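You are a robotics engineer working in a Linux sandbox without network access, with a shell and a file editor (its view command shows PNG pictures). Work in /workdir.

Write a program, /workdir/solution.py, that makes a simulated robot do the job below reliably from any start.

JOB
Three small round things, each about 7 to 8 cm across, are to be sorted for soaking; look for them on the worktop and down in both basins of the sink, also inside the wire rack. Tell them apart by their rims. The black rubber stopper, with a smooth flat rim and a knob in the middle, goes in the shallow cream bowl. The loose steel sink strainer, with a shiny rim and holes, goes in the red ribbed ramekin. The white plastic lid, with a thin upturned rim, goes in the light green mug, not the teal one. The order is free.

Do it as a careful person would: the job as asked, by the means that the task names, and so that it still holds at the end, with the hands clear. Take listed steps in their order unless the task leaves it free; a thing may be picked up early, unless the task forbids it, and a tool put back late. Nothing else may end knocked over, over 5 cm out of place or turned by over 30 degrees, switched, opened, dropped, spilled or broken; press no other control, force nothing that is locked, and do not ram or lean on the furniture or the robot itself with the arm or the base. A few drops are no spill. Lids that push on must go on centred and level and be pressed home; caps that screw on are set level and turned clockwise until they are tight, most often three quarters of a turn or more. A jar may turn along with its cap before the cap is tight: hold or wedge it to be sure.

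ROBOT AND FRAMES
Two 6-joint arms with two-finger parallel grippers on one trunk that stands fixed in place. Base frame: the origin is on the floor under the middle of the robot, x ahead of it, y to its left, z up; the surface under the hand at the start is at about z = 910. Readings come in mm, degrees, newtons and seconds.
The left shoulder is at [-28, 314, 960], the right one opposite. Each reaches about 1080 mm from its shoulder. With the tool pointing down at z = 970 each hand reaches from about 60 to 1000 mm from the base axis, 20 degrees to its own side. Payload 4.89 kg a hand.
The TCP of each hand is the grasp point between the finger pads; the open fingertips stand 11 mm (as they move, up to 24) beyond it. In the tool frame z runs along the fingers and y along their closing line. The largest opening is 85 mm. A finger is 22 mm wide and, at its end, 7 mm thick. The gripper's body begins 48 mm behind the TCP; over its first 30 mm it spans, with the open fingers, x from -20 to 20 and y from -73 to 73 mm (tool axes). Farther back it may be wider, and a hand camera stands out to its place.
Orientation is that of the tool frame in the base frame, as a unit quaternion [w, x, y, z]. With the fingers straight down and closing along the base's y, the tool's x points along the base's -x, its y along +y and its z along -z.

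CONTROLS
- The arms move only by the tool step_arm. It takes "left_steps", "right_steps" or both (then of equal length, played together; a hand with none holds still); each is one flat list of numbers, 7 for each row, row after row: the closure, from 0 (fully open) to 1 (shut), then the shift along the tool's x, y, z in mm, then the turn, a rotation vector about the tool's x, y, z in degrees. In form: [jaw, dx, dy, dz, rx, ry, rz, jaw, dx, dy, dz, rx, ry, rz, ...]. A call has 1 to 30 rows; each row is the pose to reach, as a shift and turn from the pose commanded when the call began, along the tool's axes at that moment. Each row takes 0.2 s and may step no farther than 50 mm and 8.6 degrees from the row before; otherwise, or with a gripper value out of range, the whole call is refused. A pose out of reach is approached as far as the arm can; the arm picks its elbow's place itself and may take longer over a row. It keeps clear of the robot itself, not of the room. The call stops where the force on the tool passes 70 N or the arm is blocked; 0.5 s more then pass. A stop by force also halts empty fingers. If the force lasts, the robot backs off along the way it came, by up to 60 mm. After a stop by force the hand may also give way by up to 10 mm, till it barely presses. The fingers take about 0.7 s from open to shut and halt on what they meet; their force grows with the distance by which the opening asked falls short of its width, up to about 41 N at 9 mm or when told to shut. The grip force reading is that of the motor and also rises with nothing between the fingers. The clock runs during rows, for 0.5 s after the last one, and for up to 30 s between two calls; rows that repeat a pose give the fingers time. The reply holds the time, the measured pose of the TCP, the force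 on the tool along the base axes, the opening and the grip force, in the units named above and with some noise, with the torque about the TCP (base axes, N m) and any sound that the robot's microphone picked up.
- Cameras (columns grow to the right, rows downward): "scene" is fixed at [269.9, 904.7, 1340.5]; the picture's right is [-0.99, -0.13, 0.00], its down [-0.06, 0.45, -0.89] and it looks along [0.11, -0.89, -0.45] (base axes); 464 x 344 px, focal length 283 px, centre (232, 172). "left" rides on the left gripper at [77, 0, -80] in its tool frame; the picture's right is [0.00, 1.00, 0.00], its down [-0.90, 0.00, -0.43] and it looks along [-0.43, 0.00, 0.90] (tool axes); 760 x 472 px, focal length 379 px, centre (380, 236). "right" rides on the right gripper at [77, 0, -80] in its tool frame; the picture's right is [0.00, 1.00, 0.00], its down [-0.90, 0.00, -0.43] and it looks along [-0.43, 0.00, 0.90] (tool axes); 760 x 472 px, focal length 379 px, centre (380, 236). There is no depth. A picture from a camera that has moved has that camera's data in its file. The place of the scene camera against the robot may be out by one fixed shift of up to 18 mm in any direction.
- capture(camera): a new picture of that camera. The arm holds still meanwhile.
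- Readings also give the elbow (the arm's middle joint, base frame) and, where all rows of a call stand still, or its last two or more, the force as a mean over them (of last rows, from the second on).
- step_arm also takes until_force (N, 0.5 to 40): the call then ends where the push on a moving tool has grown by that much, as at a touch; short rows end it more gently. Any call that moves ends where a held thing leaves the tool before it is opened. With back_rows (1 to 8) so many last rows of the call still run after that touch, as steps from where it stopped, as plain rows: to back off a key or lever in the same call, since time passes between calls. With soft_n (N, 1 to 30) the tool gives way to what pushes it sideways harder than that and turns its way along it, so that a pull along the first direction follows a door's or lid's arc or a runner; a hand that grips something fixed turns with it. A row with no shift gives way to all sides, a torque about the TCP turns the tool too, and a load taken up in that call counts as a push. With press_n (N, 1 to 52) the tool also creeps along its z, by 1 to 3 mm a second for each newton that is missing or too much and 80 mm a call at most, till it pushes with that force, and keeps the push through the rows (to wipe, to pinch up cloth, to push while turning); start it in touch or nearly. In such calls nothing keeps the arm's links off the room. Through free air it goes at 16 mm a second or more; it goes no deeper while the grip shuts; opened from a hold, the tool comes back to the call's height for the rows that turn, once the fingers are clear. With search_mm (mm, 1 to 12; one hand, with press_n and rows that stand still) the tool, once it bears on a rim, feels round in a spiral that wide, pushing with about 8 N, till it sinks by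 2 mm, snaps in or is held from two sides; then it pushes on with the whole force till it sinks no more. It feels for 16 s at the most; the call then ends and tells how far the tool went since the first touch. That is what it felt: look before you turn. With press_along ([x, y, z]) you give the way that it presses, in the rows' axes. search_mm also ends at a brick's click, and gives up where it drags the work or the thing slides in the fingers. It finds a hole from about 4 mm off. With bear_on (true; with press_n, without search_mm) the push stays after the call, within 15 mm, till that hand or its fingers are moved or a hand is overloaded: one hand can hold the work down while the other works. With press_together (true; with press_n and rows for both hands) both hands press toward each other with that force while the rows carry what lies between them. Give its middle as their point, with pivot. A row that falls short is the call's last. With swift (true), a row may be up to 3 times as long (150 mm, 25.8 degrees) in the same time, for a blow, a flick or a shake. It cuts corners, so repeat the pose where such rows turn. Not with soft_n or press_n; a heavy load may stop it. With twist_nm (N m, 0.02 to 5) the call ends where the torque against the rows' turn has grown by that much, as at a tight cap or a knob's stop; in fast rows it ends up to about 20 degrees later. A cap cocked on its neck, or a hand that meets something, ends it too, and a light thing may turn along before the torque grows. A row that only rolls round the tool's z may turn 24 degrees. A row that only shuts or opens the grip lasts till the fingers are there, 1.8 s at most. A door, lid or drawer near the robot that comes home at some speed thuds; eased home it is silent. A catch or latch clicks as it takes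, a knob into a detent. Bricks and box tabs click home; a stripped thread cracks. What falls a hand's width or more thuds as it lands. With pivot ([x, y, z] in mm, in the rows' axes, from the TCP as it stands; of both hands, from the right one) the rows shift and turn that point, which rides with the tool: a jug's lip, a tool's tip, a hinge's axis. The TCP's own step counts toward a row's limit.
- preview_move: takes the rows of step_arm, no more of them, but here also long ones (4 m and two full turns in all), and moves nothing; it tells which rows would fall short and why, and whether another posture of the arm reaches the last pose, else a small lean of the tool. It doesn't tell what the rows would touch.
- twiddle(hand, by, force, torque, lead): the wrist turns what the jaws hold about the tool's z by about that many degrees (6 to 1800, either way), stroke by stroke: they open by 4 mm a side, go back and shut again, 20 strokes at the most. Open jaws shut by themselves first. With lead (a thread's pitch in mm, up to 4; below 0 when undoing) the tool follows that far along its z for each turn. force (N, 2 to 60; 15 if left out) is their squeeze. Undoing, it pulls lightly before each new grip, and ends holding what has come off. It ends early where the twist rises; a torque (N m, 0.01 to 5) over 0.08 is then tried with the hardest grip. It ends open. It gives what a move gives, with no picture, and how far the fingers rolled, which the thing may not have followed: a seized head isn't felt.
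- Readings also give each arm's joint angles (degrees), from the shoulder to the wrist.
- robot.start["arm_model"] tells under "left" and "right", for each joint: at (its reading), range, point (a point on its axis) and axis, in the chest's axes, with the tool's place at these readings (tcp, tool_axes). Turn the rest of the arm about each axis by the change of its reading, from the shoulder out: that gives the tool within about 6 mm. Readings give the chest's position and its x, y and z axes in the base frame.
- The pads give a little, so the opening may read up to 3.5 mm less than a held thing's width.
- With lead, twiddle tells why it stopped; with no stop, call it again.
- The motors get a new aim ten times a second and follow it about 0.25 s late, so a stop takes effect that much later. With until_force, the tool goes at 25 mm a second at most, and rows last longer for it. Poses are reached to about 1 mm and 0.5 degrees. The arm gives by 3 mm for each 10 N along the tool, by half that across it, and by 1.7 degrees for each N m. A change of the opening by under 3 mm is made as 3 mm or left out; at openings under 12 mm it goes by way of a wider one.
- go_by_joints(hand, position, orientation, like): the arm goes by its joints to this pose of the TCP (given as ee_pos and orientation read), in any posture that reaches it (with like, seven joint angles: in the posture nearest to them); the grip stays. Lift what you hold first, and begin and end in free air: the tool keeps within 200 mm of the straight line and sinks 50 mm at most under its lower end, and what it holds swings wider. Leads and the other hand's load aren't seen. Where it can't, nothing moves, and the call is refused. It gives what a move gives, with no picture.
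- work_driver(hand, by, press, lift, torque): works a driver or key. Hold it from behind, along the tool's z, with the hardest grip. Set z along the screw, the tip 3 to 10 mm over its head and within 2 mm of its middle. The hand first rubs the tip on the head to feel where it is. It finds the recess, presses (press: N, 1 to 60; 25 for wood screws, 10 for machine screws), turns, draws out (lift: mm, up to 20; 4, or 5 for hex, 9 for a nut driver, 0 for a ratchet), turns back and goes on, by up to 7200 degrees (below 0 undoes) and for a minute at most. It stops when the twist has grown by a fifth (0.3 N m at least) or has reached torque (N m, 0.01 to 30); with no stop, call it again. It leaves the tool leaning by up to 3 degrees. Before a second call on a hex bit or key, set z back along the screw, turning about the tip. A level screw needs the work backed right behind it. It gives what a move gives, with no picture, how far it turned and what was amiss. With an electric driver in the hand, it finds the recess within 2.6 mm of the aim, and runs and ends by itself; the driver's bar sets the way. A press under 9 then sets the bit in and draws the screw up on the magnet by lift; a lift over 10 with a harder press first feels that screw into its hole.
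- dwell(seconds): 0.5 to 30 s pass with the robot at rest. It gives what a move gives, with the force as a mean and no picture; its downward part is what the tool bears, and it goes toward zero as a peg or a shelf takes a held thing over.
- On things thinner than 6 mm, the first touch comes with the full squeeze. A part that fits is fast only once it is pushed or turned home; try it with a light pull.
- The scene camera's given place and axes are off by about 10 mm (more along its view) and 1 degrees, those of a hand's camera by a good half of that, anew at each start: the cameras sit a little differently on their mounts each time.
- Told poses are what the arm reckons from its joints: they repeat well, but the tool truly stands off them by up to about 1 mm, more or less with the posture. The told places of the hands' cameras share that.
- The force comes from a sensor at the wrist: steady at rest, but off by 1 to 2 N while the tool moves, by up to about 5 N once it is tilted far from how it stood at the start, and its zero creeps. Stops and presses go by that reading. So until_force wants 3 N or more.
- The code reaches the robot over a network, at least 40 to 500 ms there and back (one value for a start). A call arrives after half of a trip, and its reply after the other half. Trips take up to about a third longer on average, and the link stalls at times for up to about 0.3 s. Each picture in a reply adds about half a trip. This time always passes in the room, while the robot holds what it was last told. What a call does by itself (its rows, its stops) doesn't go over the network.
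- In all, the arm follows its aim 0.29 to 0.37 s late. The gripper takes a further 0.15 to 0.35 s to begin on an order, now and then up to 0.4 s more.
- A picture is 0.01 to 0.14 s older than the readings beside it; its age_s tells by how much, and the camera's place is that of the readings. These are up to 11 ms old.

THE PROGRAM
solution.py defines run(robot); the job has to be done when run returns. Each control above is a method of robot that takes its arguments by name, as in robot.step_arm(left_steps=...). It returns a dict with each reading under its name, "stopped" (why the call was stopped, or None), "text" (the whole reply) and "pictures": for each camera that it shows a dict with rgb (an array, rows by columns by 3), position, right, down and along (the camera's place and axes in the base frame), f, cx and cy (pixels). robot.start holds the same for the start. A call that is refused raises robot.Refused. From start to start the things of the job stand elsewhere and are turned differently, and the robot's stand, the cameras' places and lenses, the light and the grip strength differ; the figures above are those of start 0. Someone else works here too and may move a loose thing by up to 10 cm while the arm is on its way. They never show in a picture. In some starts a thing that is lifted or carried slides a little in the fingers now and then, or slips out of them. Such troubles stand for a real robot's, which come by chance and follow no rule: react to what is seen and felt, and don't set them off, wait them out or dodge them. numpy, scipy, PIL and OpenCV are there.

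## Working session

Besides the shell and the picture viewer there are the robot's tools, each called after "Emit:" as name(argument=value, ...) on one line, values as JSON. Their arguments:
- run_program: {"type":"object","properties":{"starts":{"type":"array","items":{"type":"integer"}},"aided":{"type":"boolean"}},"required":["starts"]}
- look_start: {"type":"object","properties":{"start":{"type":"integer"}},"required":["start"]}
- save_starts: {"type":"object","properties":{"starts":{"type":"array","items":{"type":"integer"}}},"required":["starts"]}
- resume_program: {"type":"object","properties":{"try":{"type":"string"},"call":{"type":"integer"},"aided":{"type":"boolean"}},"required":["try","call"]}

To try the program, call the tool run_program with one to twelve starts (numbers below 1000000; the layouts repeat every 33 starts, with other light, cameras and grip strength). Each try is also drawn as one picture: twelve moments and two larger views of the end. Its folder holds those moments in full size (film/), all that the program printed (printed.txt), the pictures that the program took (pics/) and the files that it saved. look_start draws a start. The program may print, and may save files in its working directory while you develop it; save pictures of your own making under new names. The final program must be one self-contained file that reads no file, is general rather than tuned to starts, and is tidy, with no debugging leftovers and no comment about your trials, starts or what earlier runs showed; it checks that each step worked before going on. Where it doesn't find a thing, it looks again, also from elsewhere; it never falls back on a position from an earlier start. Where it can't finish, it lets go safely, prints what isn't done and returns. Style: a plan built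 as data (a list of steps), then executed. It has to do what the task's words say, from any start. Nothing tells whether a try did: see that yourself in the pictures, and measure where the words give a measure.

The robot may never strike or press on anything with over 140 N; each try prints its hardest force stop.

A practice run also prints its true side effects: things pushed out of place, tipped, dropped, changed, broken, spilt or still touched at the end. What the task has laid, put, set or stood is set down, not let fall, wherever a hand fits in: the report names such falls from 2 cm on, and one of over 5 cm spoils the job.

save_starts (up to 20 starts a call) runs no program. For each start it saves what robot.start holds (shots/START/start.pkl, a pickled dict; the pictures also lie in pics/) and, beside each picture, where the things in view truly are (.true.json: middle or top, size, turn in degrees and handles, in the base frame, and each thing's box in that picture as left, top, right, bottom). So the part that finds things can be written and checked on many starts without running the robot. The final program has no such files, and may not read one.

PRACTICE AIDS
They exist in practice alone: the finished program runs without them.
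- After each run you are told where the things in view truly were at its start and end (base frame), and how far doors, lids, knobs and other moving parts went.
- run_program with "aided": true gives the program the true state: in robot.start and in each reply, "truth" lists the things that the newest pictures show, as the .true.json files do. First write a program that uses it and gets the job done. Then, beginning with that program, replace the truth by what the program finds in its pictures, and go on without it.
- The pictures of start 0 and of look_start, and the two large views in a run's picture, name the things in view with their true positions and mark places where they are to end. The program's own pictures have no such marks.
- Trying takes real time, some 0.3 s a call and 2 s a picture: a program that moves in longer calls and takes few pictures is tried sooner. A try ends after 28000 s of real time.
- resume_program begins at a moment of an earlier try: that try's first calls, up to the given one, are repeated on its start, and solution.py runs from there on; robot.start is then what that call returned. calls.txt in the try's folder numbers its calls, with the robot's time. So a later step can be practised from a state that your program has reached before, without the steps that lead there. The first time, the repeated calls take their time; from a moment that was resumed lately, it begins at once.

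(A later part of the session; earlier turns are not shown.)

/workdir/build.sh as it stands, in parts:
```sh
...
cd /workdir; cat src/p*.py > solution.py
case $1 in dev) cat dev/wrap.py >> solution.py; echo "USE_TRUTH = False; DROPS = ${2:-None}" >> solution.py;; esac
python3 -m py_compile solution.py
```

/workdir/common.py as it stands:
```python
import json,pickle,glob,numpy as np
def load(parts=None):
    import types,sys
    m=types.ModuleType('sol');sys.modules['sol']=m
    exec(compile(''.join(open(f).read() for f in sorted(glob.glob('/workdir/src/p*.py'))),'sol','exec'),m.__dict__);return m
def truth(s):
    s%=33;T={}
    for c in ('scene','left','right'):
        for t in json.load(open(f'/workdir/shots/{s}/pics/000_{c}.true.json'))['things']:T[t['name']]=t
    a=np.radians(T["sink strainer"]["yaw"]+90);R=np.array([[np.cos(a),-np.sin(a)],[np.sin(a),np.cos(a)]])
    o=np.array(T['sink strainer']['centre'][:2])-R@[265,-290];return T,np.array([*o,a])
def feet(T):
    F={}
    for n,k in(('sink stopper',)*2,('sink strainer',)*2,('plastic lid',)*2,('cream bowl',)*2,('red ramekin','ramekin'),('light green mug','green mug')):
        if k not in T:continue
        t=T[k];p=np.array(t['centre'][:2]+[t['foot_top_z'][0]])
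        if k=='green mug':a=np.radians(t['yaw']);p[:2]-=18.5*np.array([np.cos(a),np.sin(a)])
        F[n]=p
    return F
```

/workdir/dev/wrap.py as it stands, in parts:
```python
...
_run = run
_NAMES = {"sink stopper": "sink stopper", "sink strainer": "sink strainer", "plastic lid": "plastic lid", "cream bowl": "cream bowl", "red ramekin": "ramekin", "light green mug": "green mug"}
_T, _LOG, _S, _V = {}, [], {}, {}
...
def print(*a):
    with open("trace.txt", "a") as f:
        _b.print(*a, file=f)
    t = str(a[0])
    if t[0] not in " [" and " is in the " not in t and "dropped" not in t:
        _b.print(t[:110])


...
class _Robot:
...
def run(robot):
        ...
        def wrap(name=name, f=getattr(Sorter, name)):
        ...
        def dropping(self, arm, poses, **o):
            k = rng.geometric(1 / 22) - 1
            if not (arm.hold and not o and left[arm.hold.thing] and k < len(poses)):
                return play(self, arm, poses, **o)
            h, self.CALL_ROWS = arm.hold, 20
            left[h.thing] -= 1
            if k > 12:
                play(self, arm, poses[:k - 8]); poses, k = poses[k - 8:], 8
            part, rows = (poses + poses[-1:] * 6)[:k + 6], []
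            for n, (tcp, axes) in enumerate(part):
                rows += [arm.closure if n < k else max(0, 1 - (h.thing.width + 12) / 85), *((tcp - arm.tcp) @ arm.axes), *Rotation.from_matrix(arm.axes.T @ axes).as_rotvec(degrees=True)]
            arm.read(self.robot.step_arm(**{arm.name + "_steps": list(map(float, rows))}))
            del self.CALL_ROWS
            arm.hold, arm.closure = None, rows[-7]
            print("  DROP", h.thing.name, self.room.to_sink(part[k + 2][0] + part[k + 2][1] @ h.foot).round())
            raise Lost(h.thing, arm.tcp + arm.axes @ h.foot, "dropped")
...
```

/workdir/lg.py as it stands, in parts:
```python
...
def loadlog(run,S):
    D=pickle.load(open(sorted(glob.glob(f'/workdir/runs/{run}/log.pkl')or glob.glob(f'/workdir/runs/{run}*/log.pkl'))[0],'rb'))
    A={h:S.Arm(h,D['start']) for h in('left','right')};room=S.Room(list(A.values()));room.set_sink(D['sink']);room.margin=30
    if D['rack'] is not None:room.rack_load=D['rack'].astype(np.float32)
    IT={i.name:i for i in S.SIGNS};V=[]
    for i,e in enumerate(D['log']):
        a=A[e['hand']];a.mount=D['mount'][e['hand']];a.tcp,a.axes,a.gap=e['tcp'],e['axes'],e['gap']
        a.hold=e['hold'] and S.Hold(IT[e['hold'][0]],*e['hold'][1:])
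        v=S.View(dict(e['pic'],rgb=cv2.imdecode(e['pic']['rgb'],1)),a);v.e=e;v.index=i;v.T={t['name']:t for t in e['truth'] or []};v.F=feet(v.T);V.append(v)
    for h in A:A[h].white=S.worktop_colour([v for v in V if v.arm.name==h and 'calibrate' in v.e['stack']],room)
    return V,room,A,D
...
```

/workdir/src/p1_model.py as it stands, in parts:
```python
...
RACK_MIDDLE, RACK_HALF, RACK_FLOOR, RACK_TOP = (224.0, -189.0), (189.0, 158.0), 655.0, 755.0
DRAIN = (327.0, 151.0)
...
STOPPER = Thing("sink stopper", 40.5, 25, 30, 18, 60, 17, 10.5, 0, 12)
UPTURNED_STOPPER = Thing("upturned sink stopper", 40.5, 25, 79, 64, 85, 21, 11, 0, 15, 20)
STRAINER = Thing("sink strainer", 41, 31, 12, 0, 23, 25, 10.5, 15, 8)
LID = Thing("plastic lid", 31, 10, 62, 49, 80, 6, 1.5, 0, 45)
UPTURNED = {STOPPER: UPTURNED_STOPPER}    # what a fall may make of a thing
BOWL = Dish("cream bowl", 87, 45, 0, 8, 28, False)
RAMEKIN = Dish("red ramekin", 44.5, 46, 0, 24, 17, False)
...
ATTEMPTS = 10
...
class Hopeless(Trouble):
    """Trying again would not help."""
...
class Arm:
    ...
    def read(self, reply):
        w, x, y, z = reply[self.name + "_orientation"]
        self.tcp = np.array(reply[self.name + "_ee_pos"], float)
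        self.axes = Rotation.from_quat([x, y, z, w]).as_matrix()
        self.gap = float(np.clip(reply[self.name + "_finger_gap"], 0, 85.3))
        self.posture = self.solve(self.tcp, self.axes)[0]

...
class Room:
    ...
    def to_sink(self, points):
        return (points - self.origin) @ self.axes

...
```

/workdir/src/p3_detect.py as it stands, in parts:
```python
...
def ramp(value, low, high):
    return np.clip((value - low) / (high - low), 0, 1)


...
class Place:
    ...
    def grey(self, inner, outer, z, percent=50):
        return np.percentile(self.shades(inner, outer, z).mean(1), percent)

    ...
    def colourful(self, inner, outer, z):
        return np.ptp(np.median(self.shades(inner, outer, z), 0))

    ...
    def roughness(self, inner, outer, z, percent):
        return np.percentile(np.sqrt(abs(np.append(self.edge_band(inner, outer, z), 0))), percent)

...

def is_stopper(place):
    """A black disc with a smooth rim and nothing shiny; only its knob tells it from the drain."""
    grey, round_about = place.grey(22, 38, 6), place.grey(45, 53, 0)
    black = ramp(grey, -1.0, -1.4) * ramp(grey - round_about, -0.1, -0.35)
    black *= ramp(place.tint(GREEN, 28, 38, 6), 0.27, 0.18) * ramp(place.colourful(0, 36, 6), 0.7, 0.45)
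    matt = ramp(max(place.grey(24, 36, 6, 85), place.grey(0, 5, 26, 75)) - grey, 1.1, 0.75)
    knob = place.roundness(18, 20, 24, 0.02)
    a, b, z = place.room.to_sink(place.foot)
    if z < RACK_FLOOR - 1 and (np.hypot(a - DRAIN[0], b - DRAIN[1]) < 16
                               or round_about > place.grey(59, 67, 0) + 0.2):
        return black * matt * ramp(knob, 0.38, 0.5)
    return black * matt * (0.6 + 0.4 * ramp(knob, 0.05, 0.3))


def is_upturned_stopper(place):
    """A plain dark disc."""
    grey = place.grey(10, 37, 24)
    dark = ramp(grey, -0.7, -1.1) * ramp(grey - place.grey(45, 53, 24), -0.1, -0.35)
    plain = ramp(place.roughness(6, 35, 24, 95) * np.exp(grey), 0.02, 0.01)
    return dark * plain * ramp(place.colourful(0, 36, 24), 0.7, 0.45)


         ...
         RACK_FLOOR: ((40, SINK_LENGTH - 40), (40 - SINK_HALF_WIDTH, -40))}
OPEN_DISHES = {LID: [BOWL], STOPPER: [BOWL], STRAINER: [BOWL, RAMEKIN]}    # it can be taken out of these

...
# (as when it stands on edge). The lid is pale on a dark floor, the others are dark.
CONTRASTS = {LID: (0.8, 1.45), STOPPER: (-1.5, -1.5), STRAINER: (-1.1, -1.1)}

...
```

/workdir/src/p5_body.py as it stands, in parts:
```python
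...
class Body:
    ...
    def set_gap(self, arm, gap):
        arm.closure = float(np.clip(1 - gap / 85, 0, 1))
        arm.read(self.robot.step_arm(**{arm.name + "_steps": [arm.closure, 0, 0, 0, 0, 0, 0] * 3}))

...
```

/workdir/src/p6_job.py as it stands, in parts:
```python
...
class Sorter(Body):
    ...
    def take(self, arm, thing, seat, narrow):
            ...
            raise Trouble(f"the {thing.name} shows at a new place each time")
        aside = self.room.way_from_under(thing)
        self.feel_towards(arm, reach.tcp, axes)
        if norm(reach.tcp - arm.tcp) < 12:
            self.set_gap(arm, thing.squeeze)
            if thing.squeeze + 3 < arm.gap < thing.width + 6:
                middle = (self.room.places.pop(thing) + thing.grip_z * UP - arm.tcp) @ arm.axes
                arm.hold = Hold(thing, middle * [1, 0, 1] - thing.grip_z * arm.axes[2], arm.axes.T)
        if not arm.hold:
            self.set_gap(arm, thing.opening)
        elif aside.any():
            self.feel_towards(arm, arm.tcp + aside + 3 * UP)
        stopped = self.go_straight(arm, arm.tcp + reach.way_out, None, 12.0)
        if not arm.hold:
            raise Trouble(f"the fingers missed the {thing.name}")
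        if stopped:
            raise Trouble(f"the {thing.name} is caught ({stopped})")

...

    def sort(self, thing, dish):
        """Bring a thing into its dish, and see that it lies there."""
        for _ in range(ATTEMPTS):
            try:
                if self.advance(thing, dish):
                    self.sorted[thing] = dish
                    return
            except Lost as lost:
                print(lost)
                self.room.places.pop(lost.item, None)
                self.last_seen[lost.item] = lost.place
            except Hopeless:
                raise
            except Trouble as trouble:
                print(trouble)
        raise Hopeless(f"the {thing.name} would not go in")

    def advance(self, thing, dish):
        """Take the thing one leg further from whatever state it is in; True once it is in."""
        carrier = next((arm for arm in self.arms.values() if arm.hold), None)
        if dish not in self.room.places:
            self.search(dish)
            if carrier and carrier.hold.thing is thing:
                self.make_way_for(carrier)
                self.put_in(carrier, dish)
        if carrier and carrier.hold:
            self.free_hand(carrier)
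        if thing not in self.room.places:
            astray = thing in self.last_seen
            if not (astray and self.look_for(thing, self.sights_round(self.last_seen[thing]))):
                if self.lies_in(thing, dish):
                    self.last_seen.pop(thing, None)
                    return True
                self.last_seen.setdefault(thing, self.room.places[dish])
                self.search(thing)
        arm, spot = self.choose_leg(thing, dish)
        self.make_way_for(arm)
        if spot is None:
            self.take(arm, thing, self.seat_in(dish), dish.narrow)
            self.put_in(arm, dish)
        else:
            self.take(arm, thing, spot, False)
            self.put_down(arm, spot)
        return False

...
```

```bash
cd /workdir && python3 - <<'E'
def sub(f,a,b):
    s=open(f).read();assert s.count(a)==1,(f,a,s.count(a));open(f,'w').write(s.replace(a,b))
f='src/p3_detect.py'
sub(f,'''    a, b, z = place.room.to_sink(place.foot)
    if z < RACK_FLOOR - 1 and (np.hypot(a - DRAIN[0], b - DRAIN[1]) < 16
                               or round_about > place.grey(59, 67, 0) + 0.2):
        return black * matt * ramp(knob, 0.38, 0.5)
    return black * matt * (0.6 + 0.4 * ramp(knob, 0.05, 0.3))
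''','''    return black * matt * (ramp(knob, 0.38, 0.5) if may_be_drain(place) else ramp(knob, -0.325, 0.3))
'''.replace("ramp(knob, -0.325, 0.3)","0.6 + 0.4 * ramp(knob, 0.05, 0.3)"))
sub(f,'''def is_stopper(place):''','''def may_be_drain(place):
    """On the basin's floor, and either at the drain's place or within a bright ring."""
    a, b, z = place.room.to_sink(place.foot)
    ringed = place.grey(45, 53, 0) > place.grey(59, 67, 0) + 0.2
    return z < RACK_FLOOR - 1 and (ringed or np.hypot(a - DRAIN[0], b - DRAIN[1]) < 16)


def is_stopper(place):''')
sub(f,'''    plain = ramp(place.roughness(6, 35, 24, 95) * np.exp(grey), 0.02, 0.01)
    return dark * plain * ramp(place.colourful(0, 36, 24), 0.7, 0.45)''','''    plain = ramp(place.roughness(6, 35, 24, 95) * np.exp(grey), 0.025, 0.014)
    return dark * plain * ramp(place.colourful(0, 36, 24), 0.7, 0.45) * (not may_be_drain(place))''')
sub(f,"OPEN_DISHES = {LID: [BOWL], STOPPER: [BOWL], STRAINER: [BOWL, RAMEKIN]}    # it can be taken out of these","# The dishes out of which the fingers can take a thing.\nOPEN_DISHES = {LID: [BOWL], STOPPER: [BOWL], STRAINER: [BOWL, RAMEKIN]}")
sub(f,"STOPPER: (-1.5, -1.5), ","STOPPER: (-1.5, -1.5), UPTURNED_STOPPER: (-1.5, -1.5), ")
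f='src/p6_job.py'
sub(f,'''        if not arm.hold:
            self.set_gap(arm, thing.opening)
        elif''','''        if not arm.hold:
            arm.misses.append((reach.tcp, axes))
            self.set_gap(arm, thing.opening)
        elif''')
s=open(f).read()
i=s.index('    def sort(');j=s.index('    def advance')
s=s[:i]+'''    def sort(self, thing, dish):
        """Bring a thing into its dish, and see that it lies there."""
        forms = [thing] + [UPTURNED[thing]] * (thing in UPTURNED)
        for form in forms:
            try:
                self.persist(form, dish)
                self.sorted[thing] = dish
                return
            except Hopeless as trouble:
                place = self.room.places.pop(form, self.last_seen.get(form))
                if form is forms[-1] or isinstance(trouble, Blocked) or place is None:
                    raise
                print(trouble)
                self.last_seen[forms[-1]] = place

    def persist(self, thing, dish):
        """Try again and again, whatever happens on the way."""
        for _ in range(ATTEMPTS):
            try:
                if self.advance(thing, dish):
                    return
            except Lost as lost:
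                print(lost)
                self.room.places.pop(lost.item, None)
                self.last_seen[lost.item] = lost.place
            except Hopeless:
                raise
            except Trouble as trouble:
                print(trouble)
        raise Hopeless(f"the {thing.name} would not go in")

'''+s[j:]
open(f,'w').write(s)
f='dev/wrap.py'
sub(f,'_NAMES = {','_NAMES = {"upturned sink stopper": "sink stopper", ')
sub(f,'left[arm.hold.thing] and','left.get(arm.hold.thing) and')
sub('lg.py',"a.hold=e['hold']","a.hold=e['hold']")
E
python3 t5.py | tail -16 | head -10; (python3 fake.py 0 2 4 6 8 10 12 14 16 18 20 22 24 26 28 30 32 > f0b.out 2>&1 & python3 fake.py 1 3 5 7 9 11 13 15 17 19 21 23 25 27 29 31 > f1b.out 2>&1 &) ; sleep 420
```

```text
4 45 UP 0.73 -2.22 -0.84 0.004 0.32 0.73 275 [-0.2 -0.8]

22 11 -- 0.79 -3.15 -2.38 0.005 0.1 0.79 564 [332. 132. 638.]
4 13 st 0.68 -3.03 -1.06 0.005 0.27 0.68 498 [-8.2 -1.9]
4 20 -- 0.67 -2.95 -1.27 0.007 0.41 0.67 266 [330. 236. 638.]
23 41 -- 0.65 -3.24 -2.71 0.01 0.21 0.65 491 [317. 137. 638.]
4 22 st 0.63 -3.0 -1.31 0.007 0.35 0.63 266 [ -9.7 -10. ]
23 10 -- 0.58 -3.15 -2.63 0.009 0.08 0.58 590 [313. 132. 638.]
4 10 -- 0.57 -3.34 -2.7 0.004 0.13 0.57 603 [316. 135. 638.]
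4 21 st 0.57 -2.81 -1.07 0.011 0.29 0.57 387 [-0.6 -1.1]
```

```bash
cd /workdir && while pgrep -f fake.py >/dev/null; do sleep 5; done; for i in 0 1; do diff <(sed 's/cpu.*pics [0-9]*//; s/put\[[0-9]* /[/g; s/lean //g' f$i.out) <(sed 's/cpu.*pics [0-9]*//; s/put\[[0-9]* /[/g; s/lean //g' f${i}b.out) | grep '^[<>]'; done
```

```text
< 0  | lid r 0 [0] | stopper r 0 [0] | strainer l 5 [5] | strainer r 0 [0]
< 2  | lid r 0 [0] | stopper r 20 [20] | strainer l 5 [5] | strainer r 0 [0]
< 4  | lid r 0 [0] | stopper l 15 [15] | stopper r 0 [0] | strainer l 21 [21] | strainer r 0 [0]
< 6  | lid r 0 [5] | stopper l 15 [15] | stopper r 0 [0] | strainer l 14 [18] | strainer r 0 [0]
< 8  | lid r 0 [0] | stopper l 5 [5] | stopper r 0 [0] | strainer l 5 [7]
< 10  | lid r 0 [0] | stopper l 5 [15] | strainer l 0 [0] | strainer r 0 [0]
< 12  | lid r 0 [0] | stopper l 15 [15] | strainer l 0 [0] | strainer r 0 [0]
< 14  | lid r 0 [20] | stopper l 25 [35] | strainer l 21 [21] | strainer r 0 [0]
< 16  | lid l 0 [20] | stopper l 0 [0] | strainer l 0 [0]
< 18  | lid r 0 [0] | stopper l 5 [5] | strainer l 5 [5]
< 20  | lid r 0 [0] | stopper l 5 [15] | strainer l 0 [0]
< 22  | lid r 0 [0] | stopper l 0 [10] | stopper r 0 [0] | strainer l 5 [7] | strainer r 0 [0]
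< 24  | lid r 0 [0] | stopper l 5 [10] | strainer l 0 [0] | strainer r 0 [0]
< 26  | lid r 0 [0] | stopper l 15 [15] | strainer l 0 [0] | strainer r 0 [0]
< 28  | lid r 0 [0] | stopper l 10 [20] | stopper r 0 [0] | strainer l 5 [5]
< 30  | lid r 0 [0] | stopper l 5 [5] | strainer l 0 [0] | strainer r 0 [0]
< 32  | lid r 0 [0] | stopper l 20 [30] | strainer l 0 [0] | strainer r 0 [0]
> Traceback (most recent call last):
>   File "/workdir/fake.py", line 56, in <module>
>     CUR=int(st);go(CUR)
>                 ~~^^^^^
>   File "/workdir/fake.py", line 46, in go
>     S.run(f);S.Sorter.let_go=lg;S.Sorter.take=tk
>     ~~~~~^^^
>   File "sol", line 1568, in run
>   File "sol", line 1494, in sort
> KeyError: Thing(name='plastic lid', radius=31, height=10, width=62, squeeze=49, opening=80, grip_z=6, tips_z=1.5, side_lean=0, slack=45, off_centre=0, handle=0)
< 1  | lid r 0 [0] | stopper l 0 [0] | strainer l 0 [0]
< 3  | lid r 0 [0] | stopper r 0 [0] | strainer r 29 [22]
< 5  | lid r 0 [0] | stopper l 0 [0] | stopper r 0 [0] | strainer l 0 [0] | strainer r 0 [0]
< 7  | lid r 0 [0] | stopper l 20 [30] | strainer l 0 [0] | strainer r 0 [0]
< 9  | lid l 0 [0] | stopper l 5 [10] | strainer l 0 [0]
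< 11  | lid r 0 [0] | stopper l 0 [5] | stopper r 0 [0] | strainer l 0 [5] | strainer r 0 [0]
< 13  | lid l 5 [35] | stopper l 0 [0] | strainer l 0 [0] | strainer r 35 [40]
< 15  | lid r 0 [5] | stopper l 0 [5] | stopper r 0 [0] | strainer l 0 [5] | strainer r 0 [0]
< 17  | lid r 0 [15] | stopper l 15 [15] | strainer l 0 [0]
< 19  | lid r 0 [5] | stopper l 15 [25] | stopper r 0 [0] | strainer l 11 [11] | strainer r 0 [0]
< 21  | lid r 0 [0] | stopper l 10 [15] | strainer l 5 [11] | strainer r 0 [0]
< 23  | lid r 0 [0] | stopper r 5 [5] | strainer r 29 [22]
< 25  | lid r 0 [0] | stopper r 0 [0] | strainer l 0 [0] | strainer r 0 [5]
< 27  | lid r 0 [0] | stopper r 0 [0] | strainer l 11 [16] | strainer r 0 [0]
< 29  | lid r 0 [0] | stopper l 15 [15] | strainer l 0 [0] | strainer r 5 [10]
< 31  | lid r 0 [0] | stopper l 5 [10] | stopper r 0 [0] | strainer l 11 [11] | strainer r 0 [0]
> Traceback (most recent call last):
>   File "/workdir/fake.py", line 56, in <module>
>     CUR=int(st);go(CUR)
>                 ~~^^^^^
>   File "/workdir/fake.py", line 46, in go
>     S.run(f);S.Sorter.let_go=lg;S.Sorter.take=tk
>     ~~~~~^^^
>   File "sol", line 1568, in run
>   File "sol", line 1494, in sort
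> KeyError: Thing(name='plastic lid', radius=31, height=10, width=62, squeeze=49, opening=80, grip_z=6, tips_z=1.5, side_lean=0, slack=45, off_centre=0, handle=0)
```

```bash
cd /workdir; ls; wc -l src/*; cat build.sh; cat src/p6_job.py
```

```text
H.npy
__pycache__
ba.py
ba2.py
build.sh
cache
cal0.pkl
cand.out
cand.py
common.py
crops.py
d1.py
d2.py
d3.py
d4.py
dev
ends.py
ev.pkl
ev.py
f0.out
f0b.out
f1.out
f1.txt
f1b.out
f2.txt
fake.py
feat.py
fv.py
geo.py
ins.py
ins2.py
ins3.py
lg.py
m10.py
m2.py
m3.py
m4.py
m5.py
m6.py
m7.py
m8.py
m9.py
mont.py
mug.pk
pics
pr.py
prof.py
rack.npy
ram.pk
routes0.pkl
routes1.pkl
rp.py
runs
rz.py
shots
solution.py
src
start0
t1.py
t2.py
t3.py
t5.py
t6.py
t7.py
tab.py
tab2.py
v
wh.py
  480 src/p1_model.py
  195 src/p2_view.py
  296 src/p3_detect.py
  184 src/p4_grip.py
   92 src/p5_body.py
  327 src/p6_job.py
 1574 total
#!/bin/bash
cd /workdir; cat src/p*.py > solution.py
case $1 in dev) cat dev/wrap.py >> solution.py; echo "USE_TRUTH = False; DROPS = ${2:-None}" >> solution.py;; esac
python3 -m py_compile solution.py
# ---------------------------------------------------------------- the job

class Sorter(Body):
    """Carries out the steps of the plan."""

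    def __init__(self, robot):
        super().__init__(robot)
        self.survey_views = []
        self.last_seen = {}     # thing or dish -> where it was before it went missing
        self.hints = []         # (score, thing or dish, foot) of what looked somewhat like it
        self.sorted = {}        # thing -> the dish in which it has been seen

    # -- getting to know the room

    def find_sink(self):
        """Place the sink roughly from the first pictures."""
        pictures = self.robot.start["pictures"]
        self.room.set_sink(spot_sink([View(pictures[name], self.arms.get(name)) for name in pictures]))

    def take_views(self, arm, sights):
        for target, distance, slant, spin in sights:
            try:
                yield self.look_at(arm, self.room.to_base(target), distance, slant, spin)
            except NoWay as trouble:
                print(trouble)

    def calibrate(self, hand, sights):
        """Find how a hand's camera sits on its mount, then place the sink exactly."""
        arm, views = self.arms[hand], []
        self.make_way_for(arm)
        for view in self.take_views(arm, sights):
            views.append(view)
            if len(views) >= 4 and fit_mount(arm, views, self.room):
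                break
        else:
            print(f"the {hand} camera's views do not agree well")
        if views:
            arm.white = worktop_colour(views, self.room)
        self.survey_views += views

    def place_sink(self):
        self.room.set_sink(fit_sink(self.survey_views, self.room.sink))
        self.room.margin = Room.MARGIN

    def survey(self, hand, sights):
        arm = self.arms[hand]
        self.make_way_for(arm)
        self.survey_views += self.take_views(arm, sights)

    def map_room(self, items):
        """Note where the survey shows the things and dishes, and what else fills the rack."""
        for item in items:
            self.spot(item, self.survey_views)
        in_rack = [foot for foot in self.room.places.values() if foot[2] == RACK_FLOOR]
        self.room.rack_load = carve_rack(self.survey_views, self.room, in_rack)

    def spot(self, item, views, near=None, within=0):
        """Note the item's place if one of the views shows it."""
        score, foot = max((detect(item, view, self.room, near, within) for view in views),
                          key=lambda found: found[0], default=(0, None))
        if score >= SIGNS[item].least:
            self.room.places[item] = foot
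        elif score >= 0.5 * SIGNS[item].least:
            self.hints.append((score, item, foot))
        return score >= SIGNS[item].least

    def arms_by_nearness(self, point):
        return sorted(self.arms.values(), key=lambda arm: norm(arm.base - point))

    def look_for(self, item, sights, rank=0):
        """Look through the sights with the nearer arm (rank 0) or the other, till the item shows."""
        for sight in sights:
            if isinstance(item, Thing) or sight[0][2] == WORKTOP:
                arm = self.arms_by_nearness(self.room.to_base(sight[0]))[rank]
                self.make_way_for(arm)
                if self.spot(item, self.take_views(arm, [sight])):
                    return True
        return False

    def sights_round(self, place):
        below = (*self.room.to_sink(place)[:2], self.room.zone_floor(place))
        return [(below, 380, (0, 0), None), (below, 330, (0.2, -0.3), None)]

    def hinted_sights(self, item):
        """Close sights of the places that looked most like the item."""
        for _ in range(3):
            hints = [hint for hint in self.hints if hint[1] is item]
            if hints:
                foot = max(hints, key=lambda hint: hint[0])[2]
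                yield (*self.room.to_sink(foot)[:2], self.room.zone_floor(foot)), 210, (0, 0), None
                self.hints = [hint for hint in self.hints if hint[1] is not item or norm(hint[2] - foot) > 30]

    def search(self, item):
        """Look for a thing or dish: round where it last was, then everywhere, with either arm."""
        nearby = self.sights_round(self.last_seen[item]) if item in self.last_seen else []
        middle = (nearby + SEARCH_SIGHTS)[0][0]
        everywhere = sorted(SEARCH_SIGHTS, key=lambda sight: norm(np.subtract(sight[0], middle)))
        for rank, sights in itertools.product((0, 1), (nearby, everywhere[:4], everywhere[4:])):
            if self.look_for(item, sights, rank) or self.look_for(item, self.hinted_sights(item)):
                return
        raise Hopeless(f"the {item.name} is nowhere to be seen")

    def look_again(self, arm, item, within=125):
        """Measure an item's place anew from where the hand is; tell how far off it was."""
        before = self.room.places[item]
        confirmed = norm(before - self.last_seen.get(item, np.inf * np.ones(3))) < 5    # by another view
        if not (self.spot(item, [self.look(arm)], before, within) or confirmed):
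            raise Lost(item, before, "is not where it was")
        return norm(self.room.places[item] - before)

    # -- choosing the way

    def seat_in(self, dish):
        return self.room.places[dish] + dish.seat_z * UP

    def bare_spots(self, thing):
        """Free places on the worktop, the roomiest first."""
        local = level_grid((WORKTOP_FRONT + 60, 340), (-1050, 600), WORKTOP, 30).reshape(-1, 3)
        spots = self.room.to_base(local)
        space = np.minimum(worktop_inset(local), 130)
        for item, foot in self.room.places.items():
            if item is not thing:
                space = np.minimum(space, norm(spots - foot) - item.radius - item.handle - 25)
        for i in np.argsort(0.05 * norm(spots - self.room.places[thing]) - space):
            if space[i] > thing.radius + 15 and is_bare(spots[i], self.survey_views):
                yield spots[i]

    def choose_leg(self, thing, dish):
        """The arm that takes the thing next, and a spot to leave it on if the dish is too far."""
        room, foot, seat = self.room.without(thing, arms=True), self.room.places[thing], self.seat_in(dish)

        def best_arm(start, end, narrow):
            costs = [plan_grip(arm, room, thing, start, end, narrow).cost for arm in self.arms.values()]
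            return min(costs), list(self.arms.values())[int(np.argmin(costs))]

        cost, arm = best_arm(foot, seat, dish.narrow)
        legs, tried = [(cost, arm, None)], []
        for spot in self.bare_spots(thing):
            if len(tried) > 20 or min(leg[0] for leg in legs) < 70 + 8 * len(tried):
                break
            if all(norm(spot - other) > 80 for other in tried + [foot]):
                tried.append(spot)
                first, arm = best_arm(foot, spot, False)
                if first < np.inf:
                    legs.append((max(first, best_arm(spot, seat, dish.narrow)[0]) + 30, arm, spot))
        cost, arm, spot = min(legs, key=lambda leg: leg[0])
        if cost == np.inf:
            raise Lost(thing, foot, "cannot be reached where it seems to be")
        return arm, spot

    # -- handling

    def take(self, arm, thing, seat, narrow):
        """Grip and lift a thing in a way that lets it be put on the seat."""
        self.set_gap(arm, thing.opening)
        room, axes, shift = self.room.without(thing), None, np.inf
        for _ in range(6):
            reach = plan_grip(arm, room, thing, self.room.places[thing], seat, narrow, axes)
            if reach.cost == np.inf:
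                raise Trouble(f"the {arm.name} hand cannot get at the {thing.name}")
            if shift < 3 and np.allclose(axes, reach.axes):
                break
            axes = reach.axes
            self.go_to(arm, reach.tcp + reach.way_out, axes)
            shift = self.look_again(arm, thing)
        else:
            raise Trouble(f"the {thing.name} shows at a new place each time")
        aside = self.room.way_from_under(thing)
        self.feel_towards(arm, reach.tcp, axes)
        if norm(reach.tcp - arm.tcp) < 12:
            self.set_gap(arm, thing.squeeze)
            if thing.squeeze + 3 < arm.gap < thing.width + 6:
                middle = (self.room.places.pop(thing) + thing.grip_z * UP - arm.tcp) @ arm.axes
                arm.hold = Hold(thing, middle * [1, 0, 1] - thing.grip_z * arm.axes[2], arm.axes.T)
        if not arm.hold:
            arm.misses.append((reach.tcp, axes))
            self.set_gap(arm, thing.opening)
        elif aside.any():
            self.feel_towards(arm, arm.tcp + aside + 3 * UP)
        stopped = self.go_straight(arm, arm.tcp + reach.way_out, None, 12.0)
        if not arm.hold:
            raise Trouble(f"the fingers missed the {thing.name}")
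        if stopped:
            raise Trouble(f"the {thing.name} is caught ({stopped})")

    def let_go(self, arm, reach, leeway=28, narrow=False):
        """Lower the held thing to the touch and open the fingers, if the touch comes where it should."""
        thing = arm.hold.thing
        touched = self.feel_towards(arm, reach.tcp - 14 * UP, reach.axes, 3.5)
        if touched and arm.tcp[2] < reach.tcp[2] + leeway:
            if narrow:
                self.go_straight(arm, np.maximum(arm.tcp + UP, reach.tcp * UP + arm.tcp * (1 - UP)))
            arm.hold = None
            self.set_gap(arm, thing.opening)
        self.go_straight(arm, reach.tcp + reach.way_out, None, 15.0)
        return arm.hold is None

    def put_down(self, arm, spot):
        thing = arm.hold.thing
        reach = plan_release(arm, self.room, spot, False)
        self.go_to(arm, reach.tcp + reach.way_out, reach.axes)
        if not self.let_go(arm, reach):
            raise NoWay(f"something is in the way of the {thing.name}")
        self.room.places[thing] = spot

    def put_in(self, arm, dish):
        """Look at the dish past the held thing until its place is sure, then put the thing in."""
        thing, shift = arm.hold.thing, np.inf
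        for _ in range(8):
            reach = plan_release(arm, self.room, self.seat_in(dish), dish.narrow)
            if shift < 3:
                self.go_to(arm, reach.tcp + reach.way_out, reach.axes)
                if self.let_go(arm, reach, dish.leeway, dish.narrow):
                    self.last_seen.pop(thing, None)
                    return
            self.go_to(arm, reach.tcp + reach.way_out - 40 * reach.axes[:, 0], reach.axes)
            shift = self.look_again(arm, dish)
        raise Trouble(f"the {thing.name} does not settle in the {dish.name}")

    def free_hand(self, arm):
        """Set whatever the hand holds down on the worktop."""
        thing = arm.hold.thing
        self.room.places[thing] = arm.tcp
        spots = list(itertools.islice(self.bare_spots(thing), 60))[::4]
        del self.room.places[thing]
        for spot in spots:
            try:
                return self.put_down(arm, spot)
            except NoWay:
                continue
        raise Trouble(f"there is no place for the {thing.name}")

    def lies_in(self, thing, dish):
        """Look into the dish, from other sides too if need be."""
        for slant in ((0, 0), (0.15, 0.15), (0.15, -0.15)):
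            arm = self.arms_by_nearness(self.room.places[dish])[0]
            self.make_way_for(arm)
            view = self.look_at(arm, self.room.places[dish] + dish.height * UP, 270, slant)
            if not self.spot(dish, [view], self.room.places[dish], 125):
                raise Lost(dish, self.room.places[dish], "is not where it was")
            if inside_contrast(thing, dish, view, self.room) >= 1:
                return True
        return False

    def sort(self, thing, dish):
        """Bring a thing into its dish, and see that it lies there."""
        forms = [thing] + [UPTURNED[thing]] * (thing in UPTURNED)
        for form in forms:
            try:
                self.persist(form, dish)
                self.sorted[thing] = dish
                return
            except Hopeless as trouble:
                place = self.room.places.pop(form, self.last_seen.get(form))
                if form is forms[-1] or isinstance(trouble, Blocked) or place is None:
                    raise
                print(trouble)
                self.last_seen[forms[-1]] = place

    def persist(self, thing, dish):
        """Try again and again, whatever happens on the way."""
        for _ in range(ATTEMPTS):
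            try:
                if self.advance(thing, dish):
                    return
            except Lost as lost:
                print(lost)
                self.room.places.pop(lost.item, None)
                self.last_seen[lost.item] = lost.place
            except Hopeless:
                raise
            except Trouble as trouble:
                print(trouble)
        raise Hopeless(f"the {thing.name} would not go in")

    def advance(self, thing, dish):
        """Take the thing one leg further from whatever state it is in; True once it is in."""
        carrier = next((arm for arm in self.arms.values() if arm.hold), None)
        if dish not in self.room.places:
            self.search(dish)
            if carrier and carrier.hold.thing is thing:
                self.make_way_for(carrier)
                self.put_in(carrier, dish)
        if carrier and carrier.hold:
            self.free_hand(carrier)
        if thing not in self.room.places:
            astray = thing in self.last_seen
            if not (astray and self.look_for(thing, self.sights_round(self.last_seen[thing]))):
                if self.lies_in(thing, dish):
                    self.last_seen.pop(thing, None)
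                    return True
                self.last_seen.setdefault(thing, self.room.places[dish])
                self.search(thing)
        arm, spot = self.choose_leg(thing, dish)
        self.make_way_for(arm)
        if spot is None:
            self.take(arm, thing, self.seat_in(dish), dish.narrow)
            self.put_in(arm, dish)
        else:
            self.take(arm, thing, spot, False)
            self.put_down(arm, spot)
        return False

    def review(self):
        """Look into every dish once more, and put right what is no longer so."""
        for thing, dish in list(self.sorted.items()):
            del self.sorted[thing]
            self.sort(thing, dish)

    def clear_hands(self):
        for arm in self.arms.values():
            if arm.hold:
                self.free_hand(arm)
            self.park(arm)


def run(robot):
    sorter = Sorter(robot)
    for step, arguments in PLAN:
        try:
            getattr(sorter, step)(**arguments)
        except (Trouble, robot.Refused) as trouble:
            print(f"{step}: {trouble}")
    for step, arguments in PLAN:
        if step == "sort":
            done = "is in" if arguments["thing"] in sorter.sorted else "is NOT in"
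            print(f"the {arguments['thing'].name} {done} the {arguments['dish'].name}")
```

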